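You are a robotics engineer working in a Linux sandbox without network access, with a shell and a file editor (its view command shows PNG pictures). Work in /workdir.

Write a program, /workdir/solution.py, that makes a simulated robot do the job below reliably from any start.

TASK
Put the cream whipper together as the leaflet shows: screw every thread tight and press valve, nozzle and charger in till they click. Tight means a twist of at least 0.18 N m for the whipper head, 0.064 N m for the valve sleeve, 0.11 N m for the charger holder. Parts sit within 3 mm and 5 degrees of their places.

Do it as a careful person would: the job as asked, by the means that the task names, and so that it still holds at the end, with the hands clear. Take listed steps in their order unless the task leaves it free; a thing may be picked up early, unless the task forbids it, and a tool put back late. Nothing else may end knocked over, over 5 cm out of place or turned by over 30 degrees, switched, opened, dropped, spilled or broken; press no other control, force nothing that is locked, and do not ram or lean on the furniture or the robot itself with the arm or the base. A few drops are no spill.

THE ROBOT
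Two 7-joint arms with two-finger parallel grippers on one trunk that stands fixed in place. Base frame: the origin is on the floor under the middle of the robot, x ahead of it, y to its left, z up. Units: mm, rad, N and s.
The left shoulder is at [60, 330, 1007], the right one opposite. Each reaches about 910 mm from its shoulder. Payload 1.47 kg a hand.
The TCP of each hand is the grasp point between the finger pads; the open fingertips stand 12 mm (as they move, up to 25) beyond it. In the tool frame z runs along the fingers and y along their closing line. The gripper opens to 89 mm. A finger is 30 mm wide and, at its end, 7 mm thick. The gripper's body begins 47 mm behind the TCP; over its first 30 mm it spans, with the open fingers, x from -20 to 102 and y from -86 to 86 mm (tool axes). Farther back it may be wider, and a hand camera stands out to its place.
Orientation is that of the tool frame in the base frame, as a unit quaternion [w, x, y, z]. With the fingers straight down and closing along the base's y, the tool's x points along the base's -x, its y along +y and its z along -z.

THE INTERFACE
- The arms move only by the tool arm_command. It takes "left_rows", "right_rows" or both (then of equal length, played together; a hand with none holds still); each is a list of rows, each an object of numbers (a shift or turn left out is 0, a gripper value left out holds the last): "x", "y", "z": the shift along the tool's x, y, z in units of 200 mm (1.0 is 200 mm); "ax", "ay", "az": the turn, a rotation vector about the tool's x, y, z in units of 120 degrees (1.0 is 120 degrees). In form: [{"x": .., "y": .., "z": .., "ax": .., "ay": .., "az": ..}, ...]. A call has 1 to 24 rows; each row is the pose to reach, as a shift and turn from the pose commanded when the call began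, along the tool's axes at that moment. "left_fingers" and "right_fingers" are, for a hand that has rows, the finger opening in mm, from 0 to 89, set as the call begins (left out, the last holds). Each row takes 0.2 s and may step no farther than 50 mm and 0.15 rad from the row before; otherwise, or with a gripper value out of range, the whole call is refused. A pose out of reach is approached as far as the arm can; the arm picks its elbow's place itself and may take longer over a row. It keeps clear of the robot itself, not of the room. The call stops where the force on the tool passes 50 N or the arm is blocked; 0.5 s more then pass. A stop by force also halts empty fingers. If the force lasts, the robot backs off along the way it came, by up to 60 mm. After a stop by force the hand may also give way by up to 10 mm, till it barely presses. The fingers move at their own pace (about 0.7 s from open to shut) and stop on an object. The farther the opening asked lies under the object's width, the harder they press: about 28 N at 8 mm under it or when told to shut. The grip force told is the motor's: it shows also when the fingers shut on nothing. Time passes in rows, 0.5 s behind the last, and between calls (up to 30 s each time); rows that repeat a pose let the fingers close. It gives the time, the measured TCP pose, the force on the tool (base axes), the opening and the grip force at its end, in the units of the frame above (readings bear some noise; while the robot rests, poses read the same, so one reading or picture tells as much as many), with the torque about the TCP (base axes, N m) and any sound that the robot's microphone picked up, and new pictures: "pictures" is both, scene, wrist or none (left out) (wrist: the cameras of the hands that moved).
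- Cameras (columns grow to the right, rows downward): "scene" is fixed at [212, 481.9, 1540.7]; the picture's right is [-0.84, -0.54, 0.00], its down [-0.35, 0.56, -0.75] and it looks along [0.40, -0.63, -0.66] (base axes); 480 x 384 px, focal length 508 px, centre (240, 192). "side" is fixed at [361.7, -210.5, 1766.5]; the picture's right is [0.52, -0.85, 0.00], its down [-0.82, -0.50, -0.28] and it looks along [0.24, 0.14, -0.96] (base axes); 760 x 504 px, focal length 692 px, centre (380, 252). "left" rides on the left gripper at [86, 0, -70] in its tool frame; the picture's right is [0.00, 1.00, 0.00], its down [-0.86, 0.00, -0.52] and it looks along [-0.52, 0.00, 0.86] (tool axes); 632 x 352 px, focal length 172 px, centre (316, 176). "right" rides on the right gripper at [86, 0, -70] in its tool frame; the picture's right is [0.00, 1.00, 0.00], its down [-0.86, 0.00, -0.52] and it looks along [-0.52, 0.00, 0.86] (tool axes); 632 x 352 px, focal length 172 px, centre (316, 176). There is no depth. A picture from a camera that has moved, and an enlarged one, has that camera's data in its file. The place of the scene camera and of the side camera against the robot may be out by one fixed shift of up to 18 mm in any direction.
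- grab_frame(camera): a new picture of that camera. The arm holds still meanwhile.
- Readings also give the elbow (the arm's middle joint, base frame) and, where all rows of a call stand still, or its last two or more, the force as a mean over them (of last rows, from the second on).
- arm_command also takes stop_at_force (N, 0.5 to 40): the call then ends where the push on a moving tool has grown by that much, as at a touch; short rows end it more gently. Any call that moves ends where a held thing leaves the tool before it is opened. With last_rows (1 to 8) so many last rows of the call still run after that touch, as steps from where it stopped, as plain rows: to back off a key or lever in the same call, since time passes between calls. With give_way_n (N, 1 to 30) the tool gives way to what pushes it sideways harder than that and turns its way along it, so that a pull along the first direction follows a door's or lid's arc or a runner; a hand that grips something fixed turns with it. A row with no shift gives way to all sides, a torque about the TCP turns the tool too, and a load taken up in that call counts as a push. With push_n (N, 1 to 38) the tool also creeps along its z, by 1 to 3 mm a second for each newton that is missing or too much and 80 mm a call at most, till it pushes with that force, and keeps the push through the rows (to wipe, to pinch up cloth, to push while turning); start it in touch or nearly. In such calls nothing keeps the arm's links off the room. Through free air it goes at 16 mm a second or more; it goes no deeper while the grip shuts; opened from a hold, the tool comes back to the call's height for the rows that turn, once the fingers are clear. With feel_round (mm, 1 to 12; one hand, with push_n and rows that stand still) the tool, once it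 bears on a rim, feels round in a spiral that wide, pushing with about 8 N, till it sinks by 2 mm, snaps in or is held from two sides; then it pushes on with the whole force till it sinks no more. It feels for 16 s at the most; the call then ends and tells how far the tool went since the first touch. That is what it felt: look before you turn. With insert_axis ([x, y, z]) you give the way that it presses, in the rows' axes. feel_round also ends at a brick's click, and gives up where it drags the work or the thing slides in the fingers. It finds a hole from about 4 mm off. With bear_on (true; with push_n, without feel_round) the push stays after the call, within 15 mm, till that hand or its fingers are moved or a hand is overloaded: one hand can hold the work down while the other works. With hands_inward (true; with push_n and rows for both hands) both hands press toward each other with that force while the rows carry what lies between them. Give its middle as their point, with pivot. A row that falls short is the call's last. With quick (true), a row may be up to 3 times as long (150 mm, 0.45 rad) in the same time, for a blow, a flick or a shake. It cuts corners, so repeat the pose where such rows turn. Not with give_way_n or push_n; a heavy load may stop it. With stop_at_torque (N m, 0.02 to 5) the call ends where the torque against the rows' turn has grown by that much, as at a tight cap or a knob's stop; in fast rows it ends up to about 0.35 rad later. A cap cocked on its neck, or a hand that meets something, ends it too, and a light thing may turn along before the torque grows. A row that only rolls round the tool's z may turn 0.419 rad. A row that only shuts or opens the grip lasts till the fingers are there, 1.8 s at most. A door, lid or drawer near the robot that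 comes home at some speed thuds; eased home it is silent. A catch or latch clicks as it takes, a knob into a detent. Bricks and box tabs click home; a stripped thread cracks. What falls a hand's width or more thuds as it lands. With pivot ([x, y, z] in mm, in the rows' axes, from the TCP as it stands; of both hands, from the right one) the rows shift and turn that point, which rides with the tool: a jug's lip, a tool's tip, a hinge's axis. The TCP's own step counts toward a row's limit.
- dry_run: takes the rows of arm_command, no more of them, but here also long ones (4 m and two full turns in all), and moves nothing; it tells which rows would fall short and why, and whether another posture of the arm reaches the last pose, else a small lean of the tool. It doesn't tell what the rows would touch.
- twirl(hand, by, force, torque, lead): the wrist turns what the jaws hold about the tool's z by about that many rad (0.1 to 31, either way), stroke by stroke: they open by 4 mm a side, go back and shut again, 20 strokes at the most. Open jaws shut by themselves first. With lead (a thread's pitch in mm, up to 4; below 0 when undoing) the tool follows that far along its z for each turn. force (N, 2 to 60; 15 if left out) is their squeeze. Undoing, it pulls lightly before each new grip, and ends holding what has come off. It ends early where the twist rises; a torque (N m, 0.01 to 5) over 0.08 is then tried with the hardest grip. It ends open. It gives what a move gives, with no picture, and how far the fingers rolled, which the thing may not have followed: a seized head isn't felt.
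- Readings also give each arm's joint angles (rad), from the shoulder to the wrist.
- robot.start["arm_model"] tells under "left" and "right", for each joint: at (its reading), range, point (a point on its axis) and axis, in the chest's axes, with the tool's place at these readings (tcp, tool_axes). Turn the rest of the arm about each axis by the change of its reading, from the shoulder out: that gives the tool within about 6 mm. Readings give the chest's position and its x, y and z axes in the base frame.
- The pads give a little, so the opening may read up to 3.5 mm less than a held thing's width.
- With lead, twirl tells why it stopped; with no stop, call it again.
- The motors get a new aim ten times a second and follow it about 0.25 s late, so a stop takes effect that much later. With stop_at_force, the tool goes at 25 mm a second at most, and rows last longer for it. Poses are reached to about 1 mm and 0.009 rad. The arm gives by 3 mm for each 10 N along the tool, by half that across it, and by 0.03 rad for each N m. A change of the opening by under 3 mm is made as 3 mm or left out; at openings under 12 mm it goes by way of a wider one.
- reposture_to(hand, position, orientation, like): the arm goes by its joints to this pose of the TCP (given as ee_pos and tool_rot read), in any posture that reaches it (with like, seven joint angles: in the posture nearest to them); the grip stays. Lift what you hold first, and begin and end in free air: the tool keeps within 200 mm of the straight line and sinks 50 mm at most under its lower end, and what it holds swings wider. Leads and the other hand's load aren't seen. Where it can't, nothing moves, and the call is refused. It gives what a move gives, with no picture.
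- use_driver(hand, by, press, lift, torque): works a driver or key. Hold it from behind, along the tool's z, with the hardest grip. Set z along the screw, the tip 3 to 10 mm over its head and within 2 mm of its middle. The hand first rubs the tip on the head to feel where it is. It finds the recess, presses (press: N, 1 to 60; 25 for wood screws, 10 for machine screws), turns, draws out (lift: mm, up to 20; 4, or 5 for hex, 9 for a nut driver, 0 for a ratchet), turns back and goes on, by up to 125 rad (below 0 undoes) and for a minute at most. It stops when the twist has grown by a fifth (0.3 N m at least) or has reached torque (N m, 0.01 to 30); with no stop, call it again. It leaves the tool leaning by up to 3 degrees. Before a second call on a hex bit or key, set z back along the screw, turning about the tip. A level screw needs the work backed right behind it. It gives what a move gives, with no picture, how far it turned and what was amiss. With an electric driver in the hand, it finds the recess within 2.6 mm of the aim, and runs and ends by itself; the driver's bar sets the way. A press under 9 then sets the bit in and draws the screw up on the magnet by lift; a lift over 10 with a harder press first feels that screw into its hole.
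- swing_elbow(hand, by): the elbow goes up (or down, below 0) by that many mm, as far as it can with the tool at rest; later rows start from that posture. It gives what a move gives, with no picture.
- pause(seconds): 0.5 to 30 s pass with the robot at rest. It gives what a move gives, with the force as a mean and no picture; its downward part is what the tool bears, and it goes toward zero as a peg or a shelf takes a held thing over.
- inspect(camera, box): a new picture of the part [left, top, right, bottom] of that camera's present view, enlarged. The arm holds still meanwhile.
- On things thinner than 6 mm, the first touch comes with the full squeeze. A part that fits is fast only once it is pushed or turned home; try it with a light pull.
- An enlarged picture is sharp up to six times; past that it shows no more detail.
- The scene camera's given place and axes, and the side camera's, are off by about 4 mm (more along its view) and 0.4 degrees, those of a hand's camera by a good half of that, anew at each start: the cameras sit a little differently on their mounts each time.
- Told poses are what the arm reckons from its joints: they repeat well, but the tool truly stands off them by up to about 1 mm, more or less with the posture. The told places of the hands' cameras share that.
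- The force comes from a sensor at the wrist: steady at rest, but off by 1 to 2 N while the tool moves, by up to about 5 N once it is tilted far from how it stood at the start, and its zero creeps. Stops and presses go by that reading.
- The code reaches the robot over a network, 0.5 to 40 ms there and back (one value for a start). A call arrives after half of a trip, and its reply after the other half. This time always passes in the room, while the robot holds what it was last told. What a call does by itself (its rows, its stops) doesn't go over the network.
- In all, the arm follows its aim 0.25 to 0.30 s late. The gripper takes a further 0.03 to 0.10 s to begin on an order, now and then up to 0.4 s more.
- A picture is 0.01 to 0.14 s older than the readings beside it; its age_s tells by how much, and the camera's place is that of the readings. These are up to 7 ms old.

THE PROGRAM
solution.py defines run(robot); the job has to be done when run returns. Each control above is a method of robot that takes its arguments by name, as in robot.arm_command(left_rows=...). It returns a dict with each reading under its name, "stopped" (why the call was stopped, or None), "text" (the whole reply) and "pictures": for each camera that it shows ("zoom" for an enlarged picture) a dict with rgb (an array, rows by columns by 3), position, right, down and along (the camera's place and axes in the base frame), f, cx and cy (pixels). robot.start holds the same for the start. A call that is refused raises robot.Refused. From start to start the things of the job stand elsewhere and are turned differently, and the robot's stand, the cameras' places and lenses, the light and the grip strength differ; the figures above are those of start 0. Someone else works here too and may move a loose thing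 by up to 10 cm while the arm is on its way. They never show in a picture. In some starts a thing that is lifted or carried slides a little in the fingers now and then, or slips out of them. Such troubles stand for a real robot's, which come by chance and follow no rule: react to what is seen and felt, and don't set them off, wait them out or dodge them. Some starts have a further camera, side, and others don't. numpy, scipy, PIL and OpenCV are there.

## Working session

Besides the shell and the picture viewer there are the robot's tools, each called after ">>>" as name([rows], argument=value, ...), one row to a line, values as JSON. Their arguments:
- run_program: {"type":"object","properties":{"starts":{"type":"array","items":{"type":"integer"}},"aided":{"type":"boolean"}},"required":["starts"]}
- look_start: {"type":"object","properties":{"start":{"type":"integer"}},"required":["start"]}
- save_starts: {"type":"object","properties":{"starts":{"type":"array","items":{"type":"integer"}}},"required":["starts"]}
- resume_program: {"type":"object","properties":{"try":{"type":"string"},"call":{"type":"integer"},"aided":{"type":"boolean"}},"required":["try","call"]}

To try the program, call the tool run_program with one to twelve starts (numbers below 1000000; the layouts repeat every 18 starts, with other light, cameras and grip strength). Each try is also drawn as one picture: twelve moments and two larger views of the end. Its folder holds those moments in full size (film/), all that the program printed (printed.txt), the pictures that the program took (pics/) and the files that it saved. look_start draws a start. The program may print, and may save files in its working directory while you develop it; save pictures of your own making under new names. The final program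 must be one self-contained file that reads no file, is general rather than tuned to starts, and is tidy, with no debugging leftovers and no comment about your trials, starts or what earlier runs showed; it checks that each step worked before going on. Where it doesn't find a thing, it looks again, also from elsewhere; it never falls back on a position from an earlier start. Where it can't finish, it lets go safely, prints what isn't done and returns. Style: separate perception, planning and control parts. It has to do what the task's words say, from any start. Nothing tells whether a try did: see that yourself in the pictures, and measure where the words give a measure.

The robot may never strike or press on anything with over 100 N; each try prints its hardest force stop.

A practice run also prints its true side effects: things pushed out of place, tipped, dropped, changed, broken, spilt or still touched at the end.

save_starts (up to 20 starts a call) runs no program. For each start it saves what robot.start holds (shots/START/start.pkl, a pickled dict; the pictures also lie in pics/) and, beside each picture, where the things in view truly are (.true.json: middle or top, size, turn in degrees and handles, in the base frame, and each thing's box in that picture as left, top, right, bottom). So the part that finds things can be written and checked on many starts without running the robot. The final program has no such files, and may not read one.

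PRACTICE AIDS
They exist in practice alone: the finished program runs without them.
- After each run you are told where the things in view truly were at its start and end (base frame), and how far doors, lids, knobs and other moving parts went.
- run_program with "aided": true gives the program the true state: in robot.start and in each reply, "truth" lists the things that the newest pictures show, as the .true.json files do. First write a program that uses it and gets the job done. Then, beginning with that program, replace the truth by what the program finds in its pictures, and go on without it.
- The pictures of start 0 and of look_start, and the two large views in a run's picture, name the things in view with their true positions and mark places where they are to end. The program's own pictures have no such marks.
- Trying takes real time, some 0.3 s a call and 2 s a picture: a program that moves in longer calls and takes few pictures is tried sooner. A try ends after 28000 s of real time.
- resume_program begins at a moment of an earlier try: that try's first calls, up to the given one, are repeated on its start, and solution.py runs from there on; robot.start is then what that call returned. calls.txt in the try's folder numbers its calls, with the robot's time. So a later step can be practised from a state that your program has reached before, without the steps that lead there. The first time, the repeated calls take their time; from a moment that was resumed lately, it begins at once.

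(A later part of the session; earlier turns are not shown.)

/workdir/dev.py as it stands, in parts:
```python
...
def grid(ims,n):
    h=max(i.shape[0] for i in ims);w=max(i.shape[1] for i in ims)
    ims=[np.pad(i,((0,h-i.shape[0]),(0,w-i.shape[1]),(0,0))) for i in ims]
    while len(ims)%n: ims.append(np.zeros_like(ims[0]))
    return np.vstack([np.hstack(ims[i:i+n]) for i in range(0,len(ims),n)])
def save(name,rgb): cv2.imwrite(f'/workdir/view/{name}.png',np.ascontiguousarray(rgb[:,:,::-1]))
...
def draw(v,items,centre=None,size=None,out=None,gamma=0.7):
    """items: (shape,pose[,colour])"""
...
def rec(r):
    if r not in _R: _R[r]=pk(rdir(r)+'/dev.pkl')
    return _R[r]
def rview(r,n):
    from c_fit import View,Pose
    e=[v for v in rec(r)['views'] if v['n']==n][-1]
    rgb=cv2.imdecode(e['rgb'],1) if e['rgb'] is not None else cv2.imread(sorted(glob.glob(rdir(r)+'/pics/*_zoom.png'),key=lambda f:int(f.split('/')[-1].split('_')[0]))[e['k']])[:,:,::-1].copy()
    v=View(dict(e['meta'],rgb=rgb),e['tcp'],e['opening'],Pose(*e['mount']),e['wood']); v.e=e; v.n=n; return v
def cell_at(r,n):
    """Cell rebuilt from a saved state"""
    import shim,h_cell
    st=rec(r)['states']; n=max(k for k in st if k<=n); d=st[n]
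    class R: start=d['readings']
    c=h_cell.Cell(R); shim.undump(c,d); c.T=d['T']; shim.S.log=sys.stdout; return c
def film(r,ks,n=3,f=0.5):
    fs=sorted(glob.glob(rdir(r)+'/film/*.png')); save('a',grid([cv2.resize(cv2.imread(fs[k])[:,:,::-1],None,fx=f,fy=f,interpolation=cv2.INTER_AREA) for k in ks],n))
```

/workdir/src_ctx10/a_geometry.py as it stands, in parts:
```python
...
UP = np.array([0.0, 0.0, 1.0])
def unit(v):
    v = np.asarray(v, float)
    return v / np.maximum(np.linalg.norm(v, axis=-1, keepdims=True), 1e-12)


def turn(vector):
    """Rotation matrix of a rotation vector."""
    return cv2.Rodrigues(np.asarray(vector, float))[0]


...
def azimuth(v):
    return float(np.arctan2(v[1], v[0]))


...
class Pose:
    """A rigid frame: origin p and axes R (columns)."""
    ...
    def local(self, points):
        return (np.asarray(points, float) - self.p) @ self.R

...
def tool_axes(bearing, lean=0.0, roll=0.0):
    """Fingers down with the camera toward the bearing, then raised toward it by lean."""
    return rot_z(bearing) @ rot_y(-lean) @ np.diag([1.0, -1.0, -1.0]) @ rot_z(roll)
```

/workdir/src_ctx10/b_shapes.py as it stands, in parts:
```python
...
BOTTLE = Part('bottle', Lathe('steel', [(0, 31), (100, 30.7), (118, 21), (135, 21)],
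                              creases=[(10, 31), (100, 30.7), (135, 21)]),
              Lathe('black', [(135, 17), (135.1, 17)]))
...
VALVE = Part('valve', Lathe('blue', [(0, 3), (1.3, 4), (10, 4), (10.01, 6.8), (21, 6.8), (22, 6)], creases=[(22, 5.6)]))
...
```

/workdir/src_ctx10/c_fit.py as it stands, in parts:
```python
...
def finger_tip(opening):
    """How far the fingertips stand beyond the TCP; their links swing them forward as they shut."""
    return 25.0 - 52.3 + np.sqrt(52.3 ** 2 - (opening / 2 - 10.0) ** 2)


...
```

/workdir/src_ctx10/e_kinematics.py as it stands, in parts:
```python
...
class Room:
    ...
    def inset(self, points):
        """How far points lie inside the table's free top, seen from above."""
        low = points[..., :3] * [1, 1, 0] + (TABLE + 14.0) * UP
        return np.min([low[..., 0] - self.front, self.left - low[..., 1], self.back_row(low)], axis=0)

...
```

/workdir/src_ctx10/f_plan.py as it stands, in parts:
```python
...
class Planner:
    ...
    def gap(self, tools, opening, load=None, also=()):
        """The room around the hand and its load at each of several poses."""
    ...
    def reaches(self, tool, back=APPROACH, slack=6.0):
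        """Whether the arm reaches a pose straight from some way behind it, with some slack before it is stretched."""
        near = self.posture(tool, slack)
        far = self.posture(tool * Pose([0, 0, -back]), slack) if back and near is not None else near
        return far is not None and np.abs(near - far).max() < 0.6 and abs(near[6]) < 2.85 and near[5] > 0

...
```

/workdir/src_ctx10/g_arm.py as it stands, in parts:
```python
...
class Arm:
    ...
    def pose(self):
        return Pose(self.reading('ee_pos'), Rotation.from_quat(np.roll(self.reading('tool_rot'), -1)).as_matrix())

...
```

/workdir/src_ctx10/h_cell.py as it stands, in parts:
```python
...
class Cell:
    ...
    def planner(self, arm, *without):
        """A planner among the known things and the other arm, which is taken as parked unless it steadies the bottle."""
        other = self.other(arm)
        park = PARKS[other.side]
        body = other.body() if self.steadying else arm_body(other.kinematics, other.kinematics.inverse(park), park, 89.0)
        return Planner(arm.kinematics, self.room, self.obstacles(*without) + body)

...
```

```bash
cd /workdir && cp solution.py solution_v1.py && ls runs/053_start80 && cat dev.py | head -120
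```

```text
calls.txt
film
film.png
pics
printed.txt
solution.py
import pickle,json,glob,numpy as np,cv2
def load(s): return pickle.load(open(f'/workdir/shots/{s}/start.pkl','rb'))
def truth(s):
    T={}
    for f in glob.glob(f'/workdir/shots/{s}/pics/*.true.json'):
        for t in json.load(open(f))['things']: T[t['name']]=t
    return T
def proj(p,X):
    d=np.asarray(X,float)-np.asarray(p['position'])
    z=d@np.asarray(p['along'])
    return np.stack([p['cx']+p['f']*(d@np.asarray(p['right']))/z,p['cy']+p['f']*(d@np.asarray(p['down']))/z],-1)
def ortho(p,z=780,xr=(350,1000),yr=(-500,600),res=2):
    xs=np.arange(xr[1],xr[0],-res);ys=np.arange(yr[1],yr[0],-res)
    X=np.stack(np.broadcast_arrays(xs[:,None],ys[None],z),-1)
    uv=proj(p,X).astype(np.float32)-0.5
    return cv2.remap(p['rgb'],uv[...,0],uv[...,1],cv2.INTER_LINEAR)
def grid(ims,n):
    h=max(i.shape[0] for i in ims);w=max(i.shape[1] for i in ims)
    ims=[np.pad(i,((0,h-i.shape[0]),(0,w-i.shape[1]),(0,0))) for i in ims]
    while len(ims)%n: ims.append(np.zeros_like(ims[0]))
    return np.vstack([np.hstack(ims[i:i+n]) for i in range(0,len(ims),n)])
def save(name,rgb): cv2.imwrite(f'/workdir/view/{name}.png',np.ascontiguousarray(rgb[:,:,::-1]))
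def pic(path):
    p=json.load(open(path.replace('.png','.json')))
    p={k:(np.array(v) if isinstance(v,list) else v) for k,v in p.items()}
    p['rgb']=cv2.imread(path)[:,:,::-1].copy();return p
def plane(p,o,ex,ey,xr,yr,res,step=10,lab=True):
    xs=np.arange(xr[0],xr[1],res);ys=np.arange(yr[0],yr[1],res)
    X=np.asarray(o,float)+xs[None,:,None]*np.asarray(ex)+ys[:,None,None]*np.asarray(ey)
    uv=proj(p,X).astype(np.float32)-0.5
    im=cv2.remap(p['rgb'],uv[...,0],uv[...,1],cv2.INTER_CUBIC)
    im=(255*(im/255.)**0.6).astype(np.uint8);ov=im.copy()
    for x in np.arange(np.ceil(xr[0]/step)*step,xr[1],step):
        u=int(round((x-xr[0])/res));cv2.line(ov,(u,0),(u,im.shape[0]),(0,255,255),1)
        if lab:cv2.putText(im,'%g'%x,(u+1,10),0,0.33,(255,255,0),1)
    for y in np.arange(np.ceil(yr[0]/step)*step,yr[1],step):
        v=int(round((y-yr[0])/res));cv2.line(ov,(0,v),(im.shape[1],v),(0,255,255),1)
        if lab:cv2.putText(im,'%g'%y,(0,v-1),0,0.33,(255,255,0),1)
    return cv2.addWeighted(im,0.75,ov,0.25,0)
def pk(f): return pickle.load(open(f,'rb'))
def data(s): return pk(f'/workdir/runs/00{6 if s<9 else 7}_start{s}/data.pkl')
def mk(p,mount=None,wood=None):
    from c_fit import View,CAMERA_MOUNT
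    return View(p,p['tcp'][0],p.get('w',88.8),mount or CAMERA_MOUNT,wood)
def mosaic(D,h,mount=None):
    from c_fit import stitch
    return mk(stitch(D[h+'_full'],D[h+'_tiles']),mount)
def top(v,z=790,xr=(380,900),yr=(-450,480),res=1.0):
    xs=np.arange(xr[1],xr[0],-res);ys=np.arange(yr[1],yr[0],-res)
    X=np.stack(np.broadcast_arrays(xs[:,None],ys[None],z),-1)
    return cv2.remap(v.rgb,v.project(X).astype(np.float32),None,cv2.INTER_LINEAR)
import sys; sys.path.insert(0,'/workdir/src'); np.set_printoptions(precision=2,suppress=True)

def draw(v,items,centre=None,size=None,out=None,gamma=0.7):
    """items: (shape,pose[,colour])"""
    from c_fit import visible
    k=1 if size is None else out/size
    im=(255*(v.rgb/255.)**gamma).astype(np.uint8); o=np.zeros(2)
    if centre is not None:
        u=v.project(np.asarray(centre,float)); o=u-size/2
        im=cv2.warpAffine(im,np.array([[k,0,-o[0]*k],[0,k,-o[1]*k]]),(out,out),flags=cv2.INTER_CUBIC)
    im=np.ascontiguousarray(im)
    for it in items:
        ol=it[0] if len(it)==1 else visible(it[0].outline(it[1],v.camera.p,2.0),v)
        for u in (v.project(ol.points)-o)*k: cv2.circle(im,(int(round(u[0]*4)),int(round(u[1]*4))),3,it[2] if len(it)>2 else (0,255,0),-1,cv2.LINE_AA,2)
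    return im
def txt(im,t,y=11): cv2.putText(im,t,(2,y),0,0.4,(255,255,0),1,cv2.LINE_AA); return im
def over(s,D=None):
    from a_geometry import Pose
    D=D or data(s); M=pk('/workdir/mounts.pkl')
    return [mosaic(D,h,Pose(*M[s,h])) for h in('left','right')],D['truth']
def rdir(r): return glob.glob(f'/workdir/runs/{int(r):03d}_start*')[0] if str(r).isdigit() else f'/workdir/runs/{r}'
_R={}
def rec(r):
    if r not in _R: _R[r]=pk(rdir(r)+'/dev.pkl')
    return _R[r]
def rview(r,n):
    from c_fit import View,Pose
    e=[v for v in rec(r)['views'] if v['n']==n][-1]
    rgb=cv2.imdecode(e['rgb'],1) if e['rgb'] is not None else cv2.imread(sorted(glob.glob(rdir(r)+'/pics/*_zoom.png'),key=lambda f:int(f.split('/')[-1].split('_')[0]))[e['k']])[:,:,::-1].copy()
    v=View(dict(e['meta'],rgb=rgb),e['tcp'],e['opening'],Pose(*e['mount']),e['wood']); v.e=e; v.n=n; return v
def cell_at(r,n):
    """Cell rebuilt from a saved state"""
    import shim,h_cell
    st=rec(r)['states']; n=max(k for k in st if k<=n); d=st[n]
    class R: start=d['readings']
    c=h_cell.Cell(R); shim.undump(c,d); c.T=d['T']; shim.S.log=sys.stdout; return c
def film(r,ks,n=3,f=0.5):
    fs=sorted(glob.glob(rdir(r)+'/film/*.png')); save('a',grid([cv2.resize(cv2.imread(fs[k])[:,:,::-1],None,fx=f,fy=f,interpolation=cv2.INTER_AREA) for k in ks],n))
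```

View /workdir/runs/053_start82/film.png

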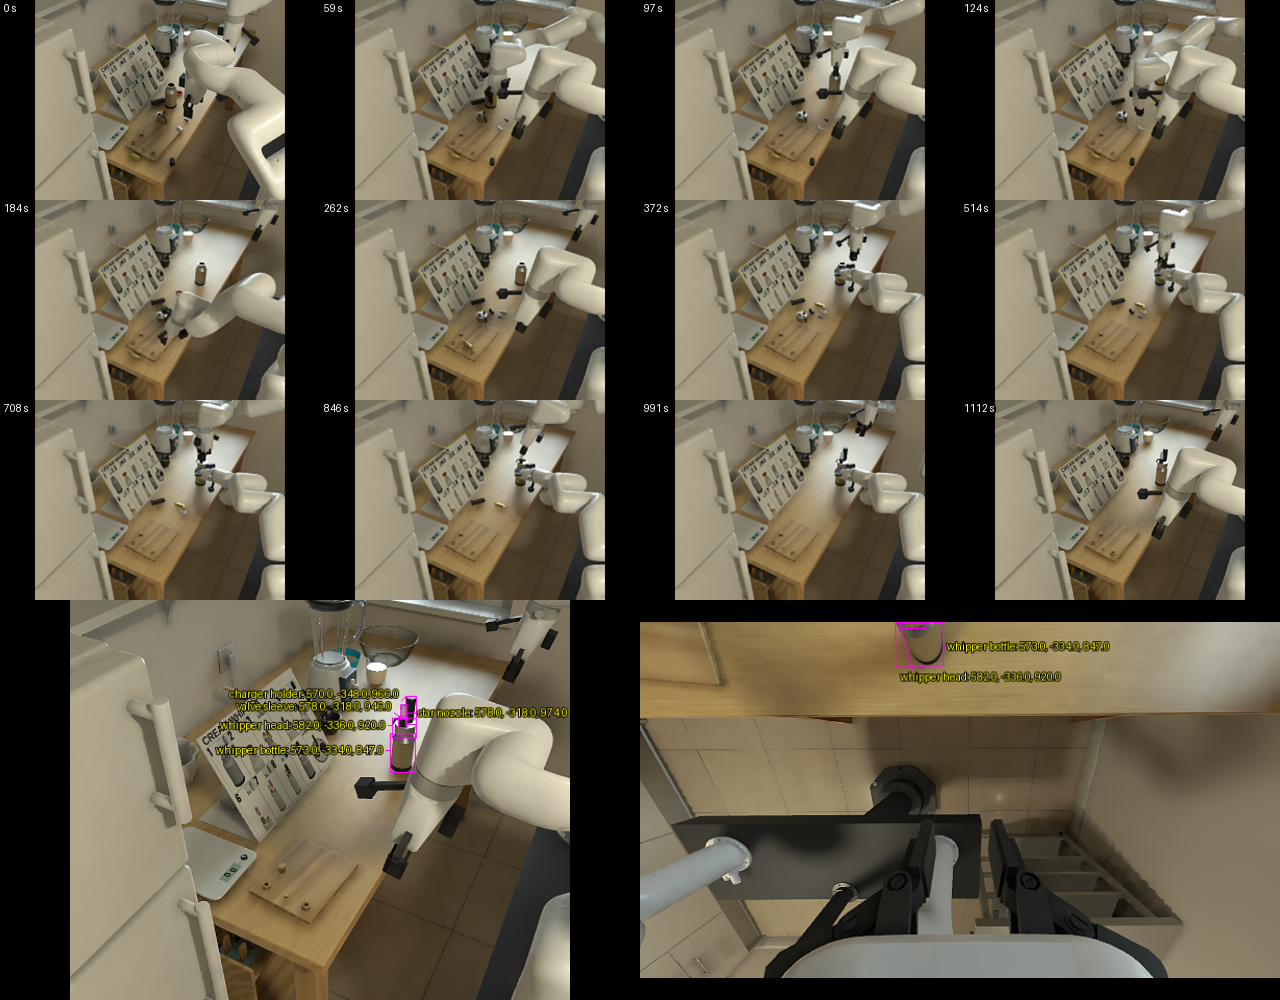

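```bash
cd /workdir && cat src/e_kinematics.py && cat shim.py
```

```text
from d_find import *
# ---8<---
# ============================================================================ planning: arms and obstacles

class Kinematics:
    """One arm's geometry, taken from the robot's arm model."""

    def __init__(self, model, chest):
        self.limits = np.array(model['range'])
        frame, points, axes = Pose(chest.p, chest.R), [], []
        for point, axis, reading in zip(np.array(model['point']), unit(model['axis']), model['at']):
            points.append(frame(point))
            axes.append(frame.R @ axis)
            frame = frame * Pose([0, 0, 0]).turned(turn(-reading * axis), point)
        self.points, self.axes = np.array(points), np.array(axes)
        self.tool = frame * Pose(model['tcp'], np.array(model['tool_axes']).T)
        self.signs = np.sign(self.axes.sum(axis=1))
        self.shoulder = self.points[1]
        self.upper = (self.points[3] - self.points[1])[[0, 2]]
        self.fore = (self.points[5] - self.points[3])[[0, 2]]
        self.offset, _, self.length = (self.tool.p - self.points[5]) * [-1, 1, 1]

    def links(self, joints):
        """The places of the shoulder, the elbow, the wrist and the forearm's end, which bulges out beside the wrist."""
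        R, points = np.eye(3), [self.points[0]]
        for axis, angle, link in zip(self.axes[:5], joints, np.diff(self.points, axis=0)):
            R = R @ turn(angle * axis)
            points.append(points[-1] + R @ link)
        return points[1::2] + [points[-1] - 50.0 * self.signs[0] * R @ self.axes[5]]

    def forward(self, joints):
        """The tool's pose in a posture."""
        tool = self.tool
        for point, axis, angle in list(zip(self.points, self.axes, joints))[::-1]:
            tool = tool.turned(turn(angle * axis), point)
        return tool

    def _chain(self, pose, spin):
        """Joints for given angles of the last joint, with the elbow straight above the arm."""
        across = np.outer(np.cos(spin), -pose.R[:, 0]) + np.outer(np.sin(spin), pose.R[:, 1])
        wrist = pose.p - self.length * pose.z + self.offset * across - self.shoulder
        a, b = np.linalg.norm(self.upper), np.linalg.norm(self.fore)
        span = np.linalg.norm(wrist, axis=1)
        slope = np.arctan2(np.hypot(wrist[:, 0], wrist[:, 1]), wrist[:, 2])
        rise = np.arccos(np.clip((a * a + span ** 2 - b * b) / (2 * a * span), -1, 1))
        drop = np.arccos(np.clip((b * b + span ** 2 - a * a) / (2 * b * span), -1, 1))
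        q1 = np.arctan2(wrist[:, 1], wrist[:, 0])
        q2 = slope - rise - np.arctan2(*self.upper)
        pitch = slope + drop - np.arctan2(*self.fore)
        along = np.stack([np.sin(pitch) * np.cos(q1), np.sin(pitch) * np.sin(q1), np.cos(pitch)], 1)
        side = np.stack([-np.sin(q1), np.cos(q1), 0 * q1], 1)
        hinge = -np.outer(np.cos(spin), pose.R[:, 1]) - np.outer(np.sin(spin), pose.R[:, 0])
        below = np.stack([np.cos(pitch) * np.cos(q1), np.cos(pitch) * np.sin(q1), -np.sin(pitch)], 1)
        q5 = np.arctan2(-np.sum(hinge * below, 1), np.sum(hinge * side, 1))
        q6 = np.arctan2(-np.sum(along * across, 1), along @ pose.z)
        joints = np.stack([q1, q2, 0 * q1, pitch - q2, q5, q6, wrap(spin)], 1) * self.signs
        return joints, np.sum(hinge * along, 1), a + b - span

    def inverse(self, pose, slack=4.0, margin=0.04):
        """The elbow-up posture with the least twisted wrist that reaches the pose, or None."""
        spin = np.linspace(-np.pi, np.pi, 49)
        _, miss, _ = self._chain(pose, spin)
        i = np.flatnonzero(miss[:-1] * miss[1:] <= 0)
        if not len(i):
            return None
        roots = spin[i] + (spin[1] - spin[0]) * miss[i] / (miss[i] - miss[i + 1] + 1e-12)
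        joints, _, spare = self._chain(pose, roots)
        good = (spare > slack) & (np.abs(joints[:, 5]) > 0.25) & (np.abs(joints[:, 4]) < 2.0)
        good &= np.all((joints > self.limits[:, 0] + margin) & (joints < self.limits[:, 1] - margin), 1)
        return joints[good][np.argmin(np.abs(joints[good, 4]))] if good.any() else None


class Gripper(Shape):
    """The hand at one opening, with the points and margins by which it is kept clear of things."""

    def __init__(self, opening):
        half, tip = opening / 2, finger_tip(opening)
        knuckle = [np.interp(opening, (0, 20, 40, 89), ends) for ends in ((44, 54, 62, 79), (-45, -51, -56, -78))]
        pieces = [(Block('black', (-22, -54, -90), (22, 54, -47)), 14.0, 3.0),
                  (Block('black', (-38, -53, -160), (38, 53, -90)), 20.0, 4.0),
                  (Block('black', (-58, -15, -125), (-30, 15, -80)), 15.0, 3.0),
                  (Block('black', (60, -22, -104), (110, 22, -67)), 12.0, 2.0),
                  (rod('white', (0, 0, -160), (0, 0, -270), 46.0), 25.0, 6.0)]
        for side in (1, -1):
            pieces += [(Block('black', (-15, side * half, tip - 40), (15, side * (half + 7.5), tip)), 5.0, 0.0),
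                       (Block('black', (-8, side * (half + 7), tip - 45), (8, side * (half + 13), tip - 9)), 7.0, 0.0),
                       (rod('black', (0, side * (half + 9), tip - 44), (0, side * knuckle[0], knuckle[1]), 9.0), 9.0, 1.0)]
        super().__init__('gripper', *(solid for solid, _, _ in pieces))
        skins = [solid.surface(spacing) for solid, spacing, _ in pieces]
        self.skin = np.vstack(skins)
        self.margins = np.concatenate([np.full(len(skin), piece[2]) for skin, piece in zip(skins, pieces)])

    def distance(self, points):
        """As an obstacle, the hand is given a berth."""
        return super().distance(points) - 4.0


@functools.lru_cache(maxsize=None)
def _gripper(opening):
    return Gripper(opening)


def gripper(opening):
    return _gripper(round(min(opening, 89.0)))


LINK_RADIUS = 52.0
ARM_BERTH = 102.0


def arm_body(kinematics, joints, tool, opening, berth=ARM_BERTH):
    """An arm as an obstacle, with the berth that the robot wants round its links."""
    line = kinematics.links(joints)[:3]
    rods = [rod('white', a - 40.0 * unit(b - a), b + 40.0 * unit(b - a), berth) for a, b in zip(line, line[1:])]
    return [(gripper(opening), tool), (Shape('arm', *rods), Pose([0, 0, 0]))]


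class Room:
    """The table, the scale and the leaflet along its back and whatever stands to its left, as one obstacle."""

    hub, span = np.zeros(3), np.inf

    def __init__(self, front, left, scale, leaflet):
        self.front, self.left, self.scale, self.leaflet = front, left, scale, leaflet
        self.table = Shape('table', Block('wood', (front, -1000, TABLE - 60), (1200, left, TABLE)))
        self.beside = Block('white', (front + 70, left + 85, 0), (2000, 2000, 2500))

    def back_row(self, points):
        """The distance from the scale, the sloping leaflet and what stands to its right, a little farther back."""
        depth, across, height = np.moveaxis(self.leaflet.local(points) + [4.0, 0.0, -8.0], -1, 0)
        wedge = np.maximum(np.maximum(-depth, 0.5 * height - 0.866 * depth), across - LEAFLET_HALF_WIDTH - 4.0)
        recess = np.minimum(62.0 - depth, -across - LEAFLET_HALF_WIDTH - 6.0)
        return np.minimum(SCALE.distance(self.scale.local(points)), np.maximum(wedge, recess))

    def inset(self, points):
        """How far points lie inside the table's free top, seen from above."""
        low = points[..., :3] * [1, 1, 0] + (TABLE + 14.0) * UP
        return np.min([low[..., 0] - self.front, self.left - low[..., 1], self.back_row(low)], axis=0)

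    def may_hold(self, points):
        return self.inset(points) > -12.0

    def distance(self, points):
        return np.minimum(np.minimum(self.table.distance(points), self.beside.distance(points)), self.back_row(points))


def clearance(points, margins, obstacles):
    """The least room between points (last axes) and obstacles, a list of (shape, pose); 30 mm at the most."""
    flat, margins = points.reshape(-1, 3), np.broadcast_to(margins, points.shape[:-1]).ravel()
    room, squares, reach = np.full(len(flat), 30.0), np.einsum('ij,ij->i', flat, flat), margins.max() + 30.0
    for shape, pose in obstacles:
        hub = pose(shape.hub)
        near = np.flatnonzero(squares - flat @ (2 * hub) < (shape.span + reach) ** 2 - hub @ hub)
        if len(near):
            room[near] = np.minimum(room[near], shape.distance(pose.local(flat[near])) - margins[near])
    return room.reshape(points.shape[:-1]).min(axis=-1)
"""Dev wrapper: logs, truth comparison, state saving, resume."""
import sys,time,pickle,os,traceback,copy
sys.path[:0]=['/workdir','/workdir/src']
import j_job as J,h_cell as H,i_handle as I,g_arm as G,d_find as D,f_plan as F
from j_job import *
np.set_printoptions(precision=1,suppress=True,linewidth=200)
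NAMES={p.name:p for p in PARTS}
class S: k=0; n=0; t=0; T={}; views=[]; cell=None; log=None; trace=None; states={}; fits=[]
def log(*a): print('%5.0f #%d'%(S.t,S.n),*a,file=S.log,flush=True)
def patch(n,f):
    for m in (D,F,G,H,I,J):
        if hasattr(m,n): setattr(m,n,f)
_call=G.Arm.call
def call(a,name,**k):
    who=[]; f=sys._getframe(1)
    while f and len(who)<3:
        if f.f_code.co_name not in('follow','play','move','<listcomp>','call','picture','w','<lambda>'): who.append(f.f_code.co_name)
        f=f.f_back
    try: r=_call(a,name,**k)
    except Setback as e: print('REFUSED',name,e,file=S.trace,flush=True); raise
    S.k+=name=='inspect'; S.n+=1; S.t=r.get('t',S.t)
    for t in r.get('truth') or []: S.T[t['name'].split()[-1]]=dict(t,n=S.n)
    a.readings.pop('truth',None)
    if name!='inspect':
        q=a.kinematics.inverse(a.pose,0.,0.); dq=np.abs(a.joints-q).max() if q is not None else 9
        print('%d %.1f %s %s %s p%s b%.0f l%.0f dq%.2f F%s Tz%.3f w%.1f/%.1f %s %s %s'%(S.n,S.t,a.side[0],name[:5],'<'.join(who),a.pose.p,np.degrees(azimuth(a.pose.R[:,1]))+90,np.degrees(angle_between(a.pose.z,-UP)),dq,a.reading('force'),a.reading('ft_torque')[2],a.opening,a.reading('grip_force'),(r['stopped'] or '').split('):')[-1].split(';')[0][:60],r.get('heard') or '',[v for k,v in r.items() if 'first touch' in k] or ''),file=S.trace,flush=True)
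    if r.get('heard'): log('  heard',r['heard'],'in',who)
    if r.get('stopped') and not any(w in r['stopped'] for w in('as much as was asked','torque grew','it sank')): log('  STOP',r['stopped'].split(';')[0][:110],who)
    return r
G.Arm.call=call
_view=G.Arm.view
def view(a,p):
    v=_view(a,p); v.n=S.n
    S.views.append(dict(n=S.n,k=S.k-1,side=a.side,tcp=a.pose.p,opening=a.opening,mount=(a.mount.p,a.mount.R),wood=a.wood,truth=dict(S.T),
        meta={k:x for k,x in p.items() if k!='rgb'},rgb=cv2.imencode('.png',p['rgb'])[1] if p['rgb'].shape[1]>700 else None,who=sys._getframe(2).f_code.co_name,
        poses={k.name:(q.p,q.R) for k,q in S.cell.poses.items()},load=a.load and (a.load.part.name,a.load.held.p,a.load.held.R)))
    return v
G.Arm.view=view
def centre(part,pose): return pose(part.middle+([0,9,6] if part is HEAD else 0))
def err(part,pose):
    t=S.T.get(part.name); c=centre(part,pose); tilt=np.degrees(angle_between(pose.z,UP))
    s='%s at %s tilt%.0f az%.0f'%(part.name,c,tilt,np.degrees(azimuth(pose.z if tilt>45 else pose.R[:,0])))
    if t and S.n-t['n']<25:
        s+=' ERR%s t%s'%(c-t['centre'],t['tilt'])
        if part is HEAD: s+=' dyaw%.0f'%np.degrees(wrap(azimuth(pose.R[:,0])-np.radians(t['yaw'])))
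    return s
def wrapf(n,after=None,before=None):
    f=getattr(J,n)
    def w(*a,**k):
        if before: before(*a)
        r=f(*a,**k)
        if after: after(r,*a)
        return r
    patch(n,w)
def rec(r,cell,part,views,reach):
    log('  see',*([err(part,r.pose),'s%.2f'%r.support] if r else [part.name,'NONE']),[v.n for v in views])
    S.fits.append(('see',part.name,[v.n for v in views],r and (r.pose.p,r.pose.R)))
wrapf('recognise',rec)
wrapf('survey',lambda r,c:[log('  survey',err(p,q)) for p,q in c.poses.items()]+[log('  room',c.room.front,c.room.left,c.room.scale.p,c.room.leaflet.p,c.board.p)],lambda c:log('SURVEY'))
wrapf('confirm',lambda r,c,a,p,v:log('  confirm',err(p,c.poses[p])))
def sw(r,c,*a):
    q=c.poses[BOTTLE]; log('  whipper s%.2f'%r,err(HEAD,c.poses[HEAD]) if HEAD in c.fitted else err(BOTTLE,q))
wrapf('sight_whipper',sw)
def fh(r,part,held,view):
    log('  inhand s%.2f'%r.support,err(part,view.tool*r.pose),'moved',r.pose(part.middle)-held(part.middle),'%.1fdeg'%np.degrees(angle_between(r.pose.z,held.z)),view.n)
wrapf('find_in_hand',fh)
wrapf('pick',lambda r,c,a,p,g,v:log('  holds w%.1f f%.1f'%(a.opening,a.reading('grip_force'))),lambda c,a,p,g,v:log('PICK',a.side,p.name,'cost%.1f open%.0f lean%.0f'%(g.cost,g.opening,np.degrees(angle_between(g.tool.z,-UP)))))
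wrapf('put_down',None,lambda c,a,rest:log('PUT',rest(a.load.part.middle)))
wrapf('steady_bottle',lambda r,c:log('  steady w%.1f f%.1f'%(c.left.opening,c.left.reading('grip_force')),c.site.place),lambda c:log('STEADY'))
wrapf('lower',lambda r,c,tool:log('  lower',r,'off',c.right.pose.p-tool.p))
wrapf('press',None,lambda c,p:log('PRESS',p.name)); wrapf('screw',None,lambda c,p:(log('SCREW',p.name),TW.clear()))
_tw=G.Arm.twist; TW=[]
def tw(a): TW.append(_tw(a)); return TW[-1]
G.Arm.twist=tw
def st(r,a,thread,zero):
    log('  stroke',r,' '.join('%.0f'%(1000*(x-zero)) for x in TW[1:])); del TW[1:]
wrapf('tighten',st); wrapf('swivel',None,lambda c,a:log('PRESS swivel %.2f'%a)); wrapf('square',None,lambda c,p:log('PRESS square'))
_route=Planner.route
def route(*a):
    t=time.time(); r=_route(*a); t=time.time()-t
    if r is None or t>4: log('  route',r and len(r),'%.0fs'%t,a[1].p,a[3].p)
    return r
Planner.route=route
P=lambda q:q and (q.p,q.R)
def dump(c):
    arm=lambda a:dict(mount=P(a.mount),wood=a.wood,aim=P(a.aim),cal=a in c.calibrated,load=a.load and(a.load.part.name,P(a.load.held),a.load.width))
    N=lambda x:[p.name for p in x]
    return dict(arms=[arm(c.left),arm(c.right)],room=c.room and (c.room.front,c.room.left,P(c.room.scale),P(c.room.leaflet)),board=P(c.board),site=c.site and (c.site.place,P(c.site.hold)),
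      poses={p.name:P(q) for p,q in c.poses.items()},fitted=N(c.fitted),steadying=c.steadying,examined=N(c.examined),fast=N(c.fast),readings={k:v for k,v in c.right.readings.items() if k not in('pictures','text')},T=dict(S.T))
def undump(c,d):
    for a,e in zip((c.left,c.right),d['arms']):
        a.mount,a.wood,a.aim=Pose(*e['mount']),e['wood'],Pose(*e['aim'])
        if e['cal']: c.calibrated.add(a)
        if e['load']: a.load=Load(NAMES[e['load'][0]],Pose(*e['load'][1]),e['load'][2])
    if d['room']: c.room=Room(d['room'][0],d['room'][1],Pose(*d['room'][2]),Pose(*d['room'][3])); c.board=Pose(*d['board'])
    if d['site']: h=Pose(*d['site'][1]); c.site=Site(d['site'][0],h,arm_body(c.left.kinematics,c.left.kinematics.inverse(h),h,62.))
    c.poses={NAMES[k]:Pose(*q) for k,q in d['poses'].items()}; c.fitted=[NAMES[k] for k in d['fitted']]; c.steadying=d['steadying']
    c.examined={NAMES[k] for k in d['examined']}; c.fast={NAMES[k] for k in d['fast']}
def adv(c): S.states[S.n]=dump(c); log('-')
wrapf('advance',None,adv)
SB=[]
def pr(s):
    log('>>',s); SB.append(s)
    if len(SB)>=4 and len(set(SB[-4:]))==1: raise KeyboardInterrupt
J.print=pr
def run(robot,resume=None,steps=None):
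    S.log,S.trace=open('log.txt','w'),open('trace.txt','w'); C=H.Cell; t0=time.time()
    def mk(robot):
        if resume:
            d=pickle.load(open(f'/workdir/runs/{resume[0]}/dev.pkl','rb'))['states'][resume[1]]
            class R: start=dict(d['readings'],**{k:v for k,v in robot.start.items() if k!='pictures'}); __getattr__=lambda s,k:getattr(robot,k)
            c=C(R()); undump(c,d); S.n=resume[1]
        else: c=C(robot)
        S.cell=c; return c
    J.Cell=mk
    if steps:
        f=J.advance; k=[0]
        def w(c):
            k[0]+=1
            if k[0]>steps: S.states[S.n]=dump(c); log('-'); raise KeyboardInterrupt
            f(c)
        J.advance=w
    try: J.run(robot)
    except KeyboardInterrupt: pass
    except Exception: log('CRASH',traceback.format_exc()); print(traceback.format_exc()[-600:])
    log('END real %.0fs cpu %.0fs'%(time.time()-t0,time.process_time()))
    pickle.dump(dict(states=S.states,views=S.views,fits=S.fits),open('dev.pkl','wb'))
def fault(name,lean,height,times=1,skip=0):
    """dev: instead of fitting a part, tip it over above a free place and let it fall"""
    f=J.put_on; left=[times]
    def w(c):
        a=c.right; part=a.load.part
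        if part.name!=name or not left[0]: return f(c)
        left[0]-=1
        for rest in resting_places(part,np.array([c.room.front+150,-380.,780]),c.room,c.board,c.obstacles()+crowding(c.site))[::7]:
            for b in (0.,.5,-.5,1.):
                R=tool_axes(b,np.radians(lean)); t=Pose(rest.p+height*UP-R@a.load.held(part.middle),R); pl=c.planner(a)
                if pl.reaches(t,0.) and pl.gap([t],89.,a.load)[0]>3 and pl.route(a.aim,a.joints,t,a.opening,a.load):
                    log('FAULT',t.p); c.travel(a,t); a.grip(85.); a.call('pause',seconds=2.); raise Setback('injected drop')
        log('no fault pose'); return f(c)
    J.put_on=w
def capsize(names):
    """dev: before the bottle is steadied/moved, turn parts over gently by 'righting' them the wrong way"""
    f=J.lay_out; todo=list(names)
    def w(c):
        if not todo or c.site is None: return f(c)
        part=NAMES[todo[0]]
        if part not in c.examined: examine(c,part); return
        if part is not BOTTLE and (np.linalg.norm(c.poses[BOTTLE].p-c.site.place)>12): return f(c)
        todo.pop(0); a=c.right; views=examine(c,part,a); true=c.poses[part]
        flip=Pose(2*part.middle,rot_y(np.pi)); virt=true*flip
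        for g in c.planner(a,part).grasps(part,virt,False):
            if c.planner(a,part).is_open(g,part,true,1.): break
        else: log('no capsize grasp'); return
        log('CAPSIZE',part.name); pick(c,a,part,g,views); L=a.load
        for rest in resting_places(part,true.p,c.room,c.board,c.obstacles()+([] if part is BOTTLE else crowding(c.site)))[::3]:
          if c.room.inset(rest.p)<90: continue
          for yaw in (0,1.5,-1.5,3.1):
            tool=rest*Pose([0,0,0],rot_z(yaw))*flip*L.held.inverse(); lean=turn_vector(align(tool.z,-UP))
            tool=tool.turned(turn(max(np.linalg.norm(lean)-(1.2 if part is SEAL else .7),0)*unit(lean)),rest(part.middle))
            tool=tool.shifted((rest.p[2]+(14 if part is SEAL else 4)-(tool*L.held)(part.skin)[:,2].min())*UP); pl=c.planner(a)
            if pl.reaches(tool) and pl.gap([tool],L.width+14,L)[0]>1.5 and pl.gap([tool.shifted(20*UP)],L.width,L)[0]>9:
                c.travel(a,tool.shifted(20*UP)); a.go(tool,5.); let_go(c,a,L.width+14); c.note(part,rest); c.examined.discard(part); return
        log('no capsize place'); raise Setback('x')
    J.lay_out=w
```

```bash
cd /workdir && python lg.py 52 69 330 380 | cut -c1-200 | head -70; python -c "
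from dev import *
film('052_start69',[5,6,8,11],2,0.8)"
```

```text
== 052_start69
334  see valve at [668.2 -81.7 786.6] tilt90 az-90 ERR[ 0.2 0.3 -0.4] t90 s1.02 [331, 334]
334 PICK right valve cost0.2 open27 lean0
338  confirm valve at [668.2 -81.5 786.6] tilt90 az-90 ERR[ 0.2 0.5 -0.4] t90
342  holds w13.2 f26.7
344  STOP stopped in row 12 (right hand): the held thing left the tool ['take_route', 'travel', 'put_on']
345 >> Setback: stopped in row 12 (right hand): the held thing left the tool.
351  see valve NONE [349, 351]
356  see valve at [ 740. -257.1 786.6] tilt90 az83 ERR[ 1. 0.9 -0.4] t90 s1.03 [353, 356]
360  see valve at [ 739.2 -257.7 786.6] tilt90 az83 ERR[ 0.2 0.3 -0.4] t90 s1.03 [358, 360]
367 >> Setback: the valve cannot be grasped.
372  see valve NONE [370, 372]
376  see valve NONE [374, 376]
376 SURVEY
```

View /workdir/view/a.png

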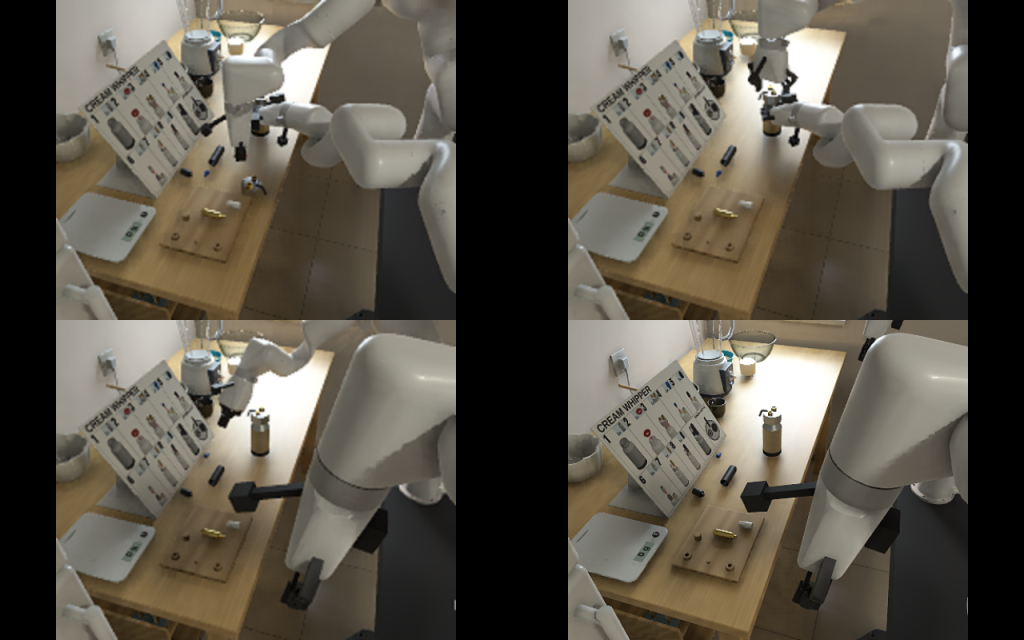

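```bash
cd /workdir && cat > ng.py <<'E'
from dev import *
from j_job import *
c=cell_at('052_start69',360); part=VALVE; pose=c.poses[part]
print(c.room.front,c.room.left,c.room.leaflet.p,c.room.leaflet.R[:,0],pose(part.middle),pose.z, c.room.inset(pose(part.skin)).min())
print('leaflet local',c.room.leaflet.local(pose(part.middle)))
c.steadying=False
for arm in (c.right,c.left):
    pl=c.planner(arm,part)
    print(arm.side,np.linalg.norm((pose.p-arm.kinematics.shoulder)[:2]))
    for lean in (0,10,20,30,36,45,55):
      for roll in (0,np.pi):
        b=azimuth(pose.p-arm.kinematics.shoulder)
        R=tool_axes(b,np.radians(lean),roll); t=Pose(pose(part.middle)+5*UP-R[:,2]*finger_tip(14),R)
        print(lean,'%.0f'%roll,pl.reaches(t),pl.gap([t],20.).round(1),end=' | ')
      print()
ims=[draw(rview('052_start69',n),[(part,pose)],pose.p,500,400) for n in (358,360)]
save('b',grid(ims,2))
E
python ng.py; sed -n 30,94p src/a_geometry.py
```

```text
448.0 279.5 [ 760.1 -167.1  780. ] [ 1. -0.  0.] [ 686.7 -362.9  786.7] [ 0.1  1.  -0. ] 60.85690844255355
leaflet local [ -72.4 -196.2    6.7]
right 627.4547735743979
0 0 True [1.9] | 0 3 False [-27.6] | 
10 0 True [-3.3] | 10 3 False [-29.2] | 
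20 0 True [-18.4] | 20 3 False [-29.7] | 
30 0 False [-29.5] | 30 3 False [-29.8] | 
36 0 False [-33.1] | 36 3 False [-33.1] | 
45 0 False [-33.2] | 45 3 False [-33.2] | 
55 0 False [-31.1] | 55 3 False [-31.1] | 
left 942.0100239703274
0 0 False [10.3] | 0 3 False [4.1] | 
10 0 False [-4.9] | 10 3 False [-4.9] | 
20 0 False [-12.8] | 20 3 False [-12.8] | 
30 0 False [-25.7] | 30 3 False [-25.7] | 
36 0 False [-23.9] | 36 3 False [-23.9] | 
45 0 False [-25.6] | 45 3 False [-25.6] | 
55 0 False [-25.8] | 55 3 False [-27.7] | 
def rot_y(angle):
    return turn([0.0, angle, 0.0])


def rot_z(angle):
    return turn([0.0, 0.0, angle])


def heading(angle):
    return np.array([np.cos(angle), np.sin(angle), 0.0])


def azimuth(v):
    return float(np.arctan2(v[1], v[0]))


def wrap(angle):
    return (angle + np.pi) % (2 * np.pi) - np.pi


def angle_between(a, b):
    return float(np.arccos(np.clip(unit(a) @ unit(b), -1.0, 1.0)))


def align(a, b):
    """The smallest rotation that takes direction a to direction b."""
    axis = np.cross(unit(a), unit(b))
    if np.linalg.norm(axis) < 1e-9:
        axis = np.cross(a, np.eye(3)[np.argmin(np.abs(a))])
    return turn(unit(axis) * angle_between(a, b))


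class Pose:
    """A rigid frame: origin p and axes R (columns)."""

    def __init__(self, p, R=None):
        self.p = np.array(p, float)
        self.R = np.eye(3) if R is None else np.array(R, float)

    def __mul__(self, other):
        return Pose(self.p + self.R @ other.p, self.R @ other.R)

    def __call__(self, points):
        return np.asarray(points, float) @ self.R.T + self.p

    def local(self, points):
        return (np.asarray(points, float) - self.p) @ self.R

    def inverse(self):
        return Pose(-self.R.T @ self.p, self.R.T)

    def shifted(self, shift):
        return Pose(self.p + shift, self.R)

    def turned(self, R, about):
        return Pose(about + R @ (self.p - about), R @ self.R)

    @property
    def z(self):
        return self.R[:, 2]


def tool_axes(bearing, lean=0.0, roll=0.0):
    """Fingers down with the camera toward the bearing, then raised toward it by lean."""
    return rot_z(bearing) @ rot_y(-lean) @ np.diag([1.0, -1.0, -1.0]) @ rot_z(roll)
```

```bash
cd /workdir && cat > ng.py <<'E'
from dev import *
from j_job import *
c=cell_at('052_start69',360); part=VALVE
f=[f for f in rec('052_start69')['fits'] if f[2]==[358,360]][0]; pose=c.poses[part]=Pose(*f[3])
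print(c.room.front,c.room.left,c.room.leaflet.p,c.room.leaflet.R[:,0],pose(part.middle),pose.z, c.room.inset(pose(part.skin)).min())
print('leaflet local',c.room.leaflet.local(pose(part.middle)))
c.steadying=False
for arm in (c.right,c.left):
    pl=c.planner(arm,part)
    print(arm.side,np.linalg.norm((pose.p-arm.kinematics.shoulder)[:2]))
    for lean in (0,10,20,30,36,45,55):
      for roll in (0,np.pi/2,-np.pi/2,np.pi*.85):
        b=azimuth(pose.p-arm.kinematics.shoulder)
        R=tool_axes(b,np.radians(lean),roll); t=Pose(pose(part.middle)+3*UP-R[:,2]*finger_tip(14),R)
        print(lean,'%.1f'%roll,pl.reaches(t),pl.gap([t],20.).round(1),end=' | ')
      print()
ims=[draw(rview('052_start69',n),[(part,pose)],pose.p,500,400) for n in (358,360)]
save('b',grid(ims,2))
E
python ng.py
```

```text
448.0 279.5 [ 760.1 -167.1  780. ] [ 1. -0.  0.] [ 739.2 -257.7  786.6] [ 0.1  1.  -0. ] 10.34910813896032
leaflet local [-20.5 -90.7   6.6]
right 680.6353913136827
0 0.0 True [-37.6] | 0 1.6 True [-3.1] | 0 -1.6 True [-3.1] | 0 2.7 True [-4.1] | 
10 0.0 True [-13.5] | 10 1.6 True [0.5] | 10 -1.6 True [0.5] | 10 2.7 True [-1.9] | 
20 0.0 True [4.] | 20 1.6 True [2.6] | 20 -1.6 True [2.6] | 20 2.7 True [-0.2] | 
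30 0.0 False [2.1] | 30 1.6 False [0.8] | 30 -1.6 False [0.8] | 30 2.7 False [-11.7] | 
36 0.0 False [-3.5] | 36 1.6 False [-2.6] | 36 -1.6 False [-2.6] | 36 2.7 False [-17.6] | 
45 0.0 False [-14.] | 45 1.6 False [-7.3] | 45 -1.6 False [-8.7] | 45 2.7 False [-23.3] | 
55 0.0 False [-23.4] | 55 1.6 False [-13.4] | 55 -1.6 False [-15.1] | 55 2.7 False [-28.1] | 
left 904.4127856324901
0 0.0 False [-25.2] | 0 1.6 False [-4.9] | 0 -1.6 False [-18.] | 0 2.7 False [-1.3] | 
10 0.0 False [-4.9] | 10 1.6 False [-3.2] | 10 -1.6 False [-6.2] | 10 2.7 False [-0.7] | 
20 0.0 False [-1.6] | 20 1.6 False [-1.3] | 20 -1.6 False [-1.3] | 20 2.7 False [-0.1] | 
30 0.0 False [0.3] | 30 1.6 False [0.8] | 30 -1.6 False [0.8] | 30 2.7 False [-1.1] | 
36 0.0 False [0.8] | 36 1.6 False [-0.7] | 36 -1.6 False [-0.7] | 36 2.7 False [-3.] | 
45 0.0 False [-1.] | 45 1.6 False [-3.5] | 45 -1.6 False [-3.5] | 45 2.7 False [-5.5] | 
55 0.0 False [-5.9] | 55 1.6 False [-10.8] | 55 -1.6 False [-10.8] | 55 2.7 False [-28.1] | 
```

View /workdir/view/b.png

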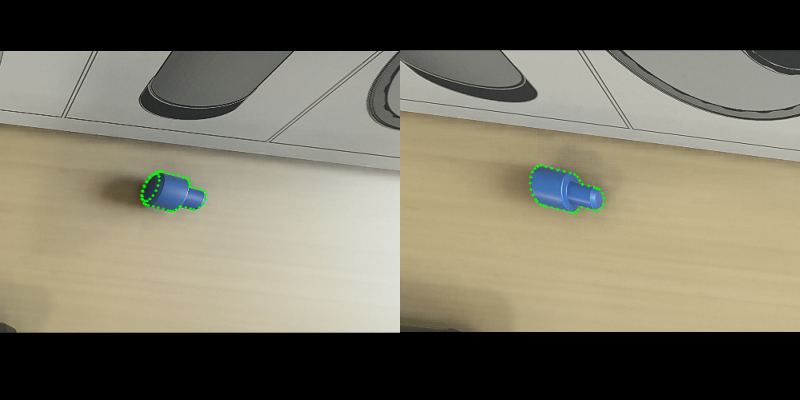

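```bash
cd /workdir && cat >> ng.py <<'E'
pl=c.planner(c.right,part)
print(c.poses[BOTTLE].p)
for lean in range(6,34,3):
    closing=pose.z if True else -pose.z
    for closing in (pose.z,-pose.z):
      for s in (1,-1):
        along = turn(s*np.radians(lean) * closing) @ unit(closing[2] * closing - UP)
        if along[0]<0: continue
        frame = Pose(pose(part.middle), np.stack([np.cross(closing, along), closing, along], 1))
        out=[]
        for off in (0,-6,6,10,-10):
            tool=frame*Pose([-off,0,3-finger_tip(22)])
            path=[tool*Pose([0,0,-b]) for b in (0,15,45)]
            out.append('%s %s'%(int(pl.reaches(tool)),pl.gap(path,30).round(0)))
        print(lean,'cam %+.0f'%frame.R[0,0],int(pl.reaches(frame*Pose([0,0,-18]))),out)
E
python ng.py | tail -22
```

```text
55 0.0 False [-5.9] | 55 1.6 False [-10.8] | 55 -1.6 False [-10.8] | 55 2.7 False [-28.1] | 
[ 579.9 -336.1  780. ]
6 cam -1 0 ['0 [-1.  6. 24.]', '0 [ 2. 11. 29.]', '0 [-7.  2. 19.]', '0 [-11.  -2.  16.]', '0 [ 1. 14. 30.]']
6 cam +1 1 ['1 [-27. -18.  -0.]', '1 [-32. -23.  -5.]', '1 [-22. -13.   4.]', '1 [-19. -10.   8.]', '1 [-35. -26.  -8.]']
9 cam -1 0 ['0 [-1.  7. 26.]', '0 [ 1. 12. 30.]', '0 [-7.  3. 22.]', '0 [-10.  -0.  18.]', '0 [-0. 15. 30.]']
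9 cam +1 1 ['1 [-20. -10.   9.]', '1 [-24. -15.   4.]', '1 [-15.  -6.  13.]', '1 [-12.  -2.  16.]', '1 [-27. -18.   1.]']
12 cam -1 1 ['1 [-1.  8. 28.]', '1 [-0. 13. 30.]', '1 [-6.  4. 24.]', '1 [-9.  1. 21.]', '1 [-1. 13. 30.]']
12 cam +1 1 ['1 [-12.  -2.  18.]', '1 [-17.  -7.  13.]', '1 [-8.  2. 22.]', '1 [-5.  5. 25.]', '1 [-20. -10.  10.]']
15 cam -1 1 ['1 [-1.  9. 30.]', '1 [-1. 13. 30.]', '1 [-5.  5. 26.]', '1 [-8.  2. 23.]', '1 [-3. 12. 30.]']
15 cam +1 1 ['1 [-5.  6. 27.]', '1 [-9.  1. 22.]', '1 [-1. 10. 30.]', '1 [-3. 12. 30.]', '1 [-12.  -2.  20.]']
18 cam -1 1 ['1 [-1. 10. 30.]', '1 [-2. 12. 30.]', '1 [-5.  6. 29.]', '1 [-7.  4. 26.]', '1 [-4. 11. 30.]']
18 cam +1 1 ['1 [-1. 10. 30.]', '1 [-5.  6. 29.]', '1 [-2. 12. 30.]', '1 [-4. 11. 30.]', '1 [-7.  4. 26.]']
21 cam -1 1 ['1 [-1. 11. 30.]', '1 [-3. 11. 30.]', '1 [-4.  8. 30.]', '1 [-7.  5. 28.]', '1 [-5.  9. 29.]']
21 cam +1 1 ['1 [-1. 11. 30.]', '1 [-4.  8. 30.]', '1 [-3. 11. 30.]', '1 [-5.  9. 29.]', '1 [-7.  5. 28.]']
24 cam -1 1 ['1 [-2. 12. 30.]', '1 [-4.  9. 27.]', '1 [-3.  9. 30.]', '1 [-6.  6. 30.]', '1 [-6.  8. 24.]']
24 cam +1 1 ['1 [-2. 12. 30.]', '1 [-3.  9. 30.]', '1 [-4.  9. 27.]', '1 [-6.  8. 24.]', '1 [-6.  6. 30.]']
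27 cam -1 1 ['1 [-3. 11. 24.]', '1 [-5.  8. 20.]', '1 [-2. 10. 28.]', '1 [-5.  8. 30.]', '0 [-7.  6. 18.]']
27 cam +1 1 ['1 [-3. 11. 24.]', '1 [-2. 10. 28.]', '1 [-5.  8. 20.]', '0 [-7.  6. 18.]', '1 [-5.  8. 30.]']
30 cam -1 0 ['0 [-3. 10. 18.]', '0 [-6.  7. 16.]', '0 [-2. 11. 21.]', '0 [-4.  9. 24.]', '0 [-8.  5. 15.]']
30 cam +1 0 ['0 [-3. 10. 18.]', '0 [-2. 11. 21.]', '0 [-6.  7. 16.]', '0 [-8.  5. 15.]', '0 [-4.  9. 24.]']
33 cam -1 0 ['0 [-4.  9. 15.]', '0 [-7.  5. 14.]', '0 [-1. 12. 17.]', '0 [-2. 11. 18.]', '0 [-9.  3. 14.]']
33 cam +1 0 ['0 [-4.  9. 15.]', '0 [-1. 12. 17.]', '0 [-7.  5. 14.]', '0 [-9.  3. 14.]', '0 [-2. 11. 18.]']
```

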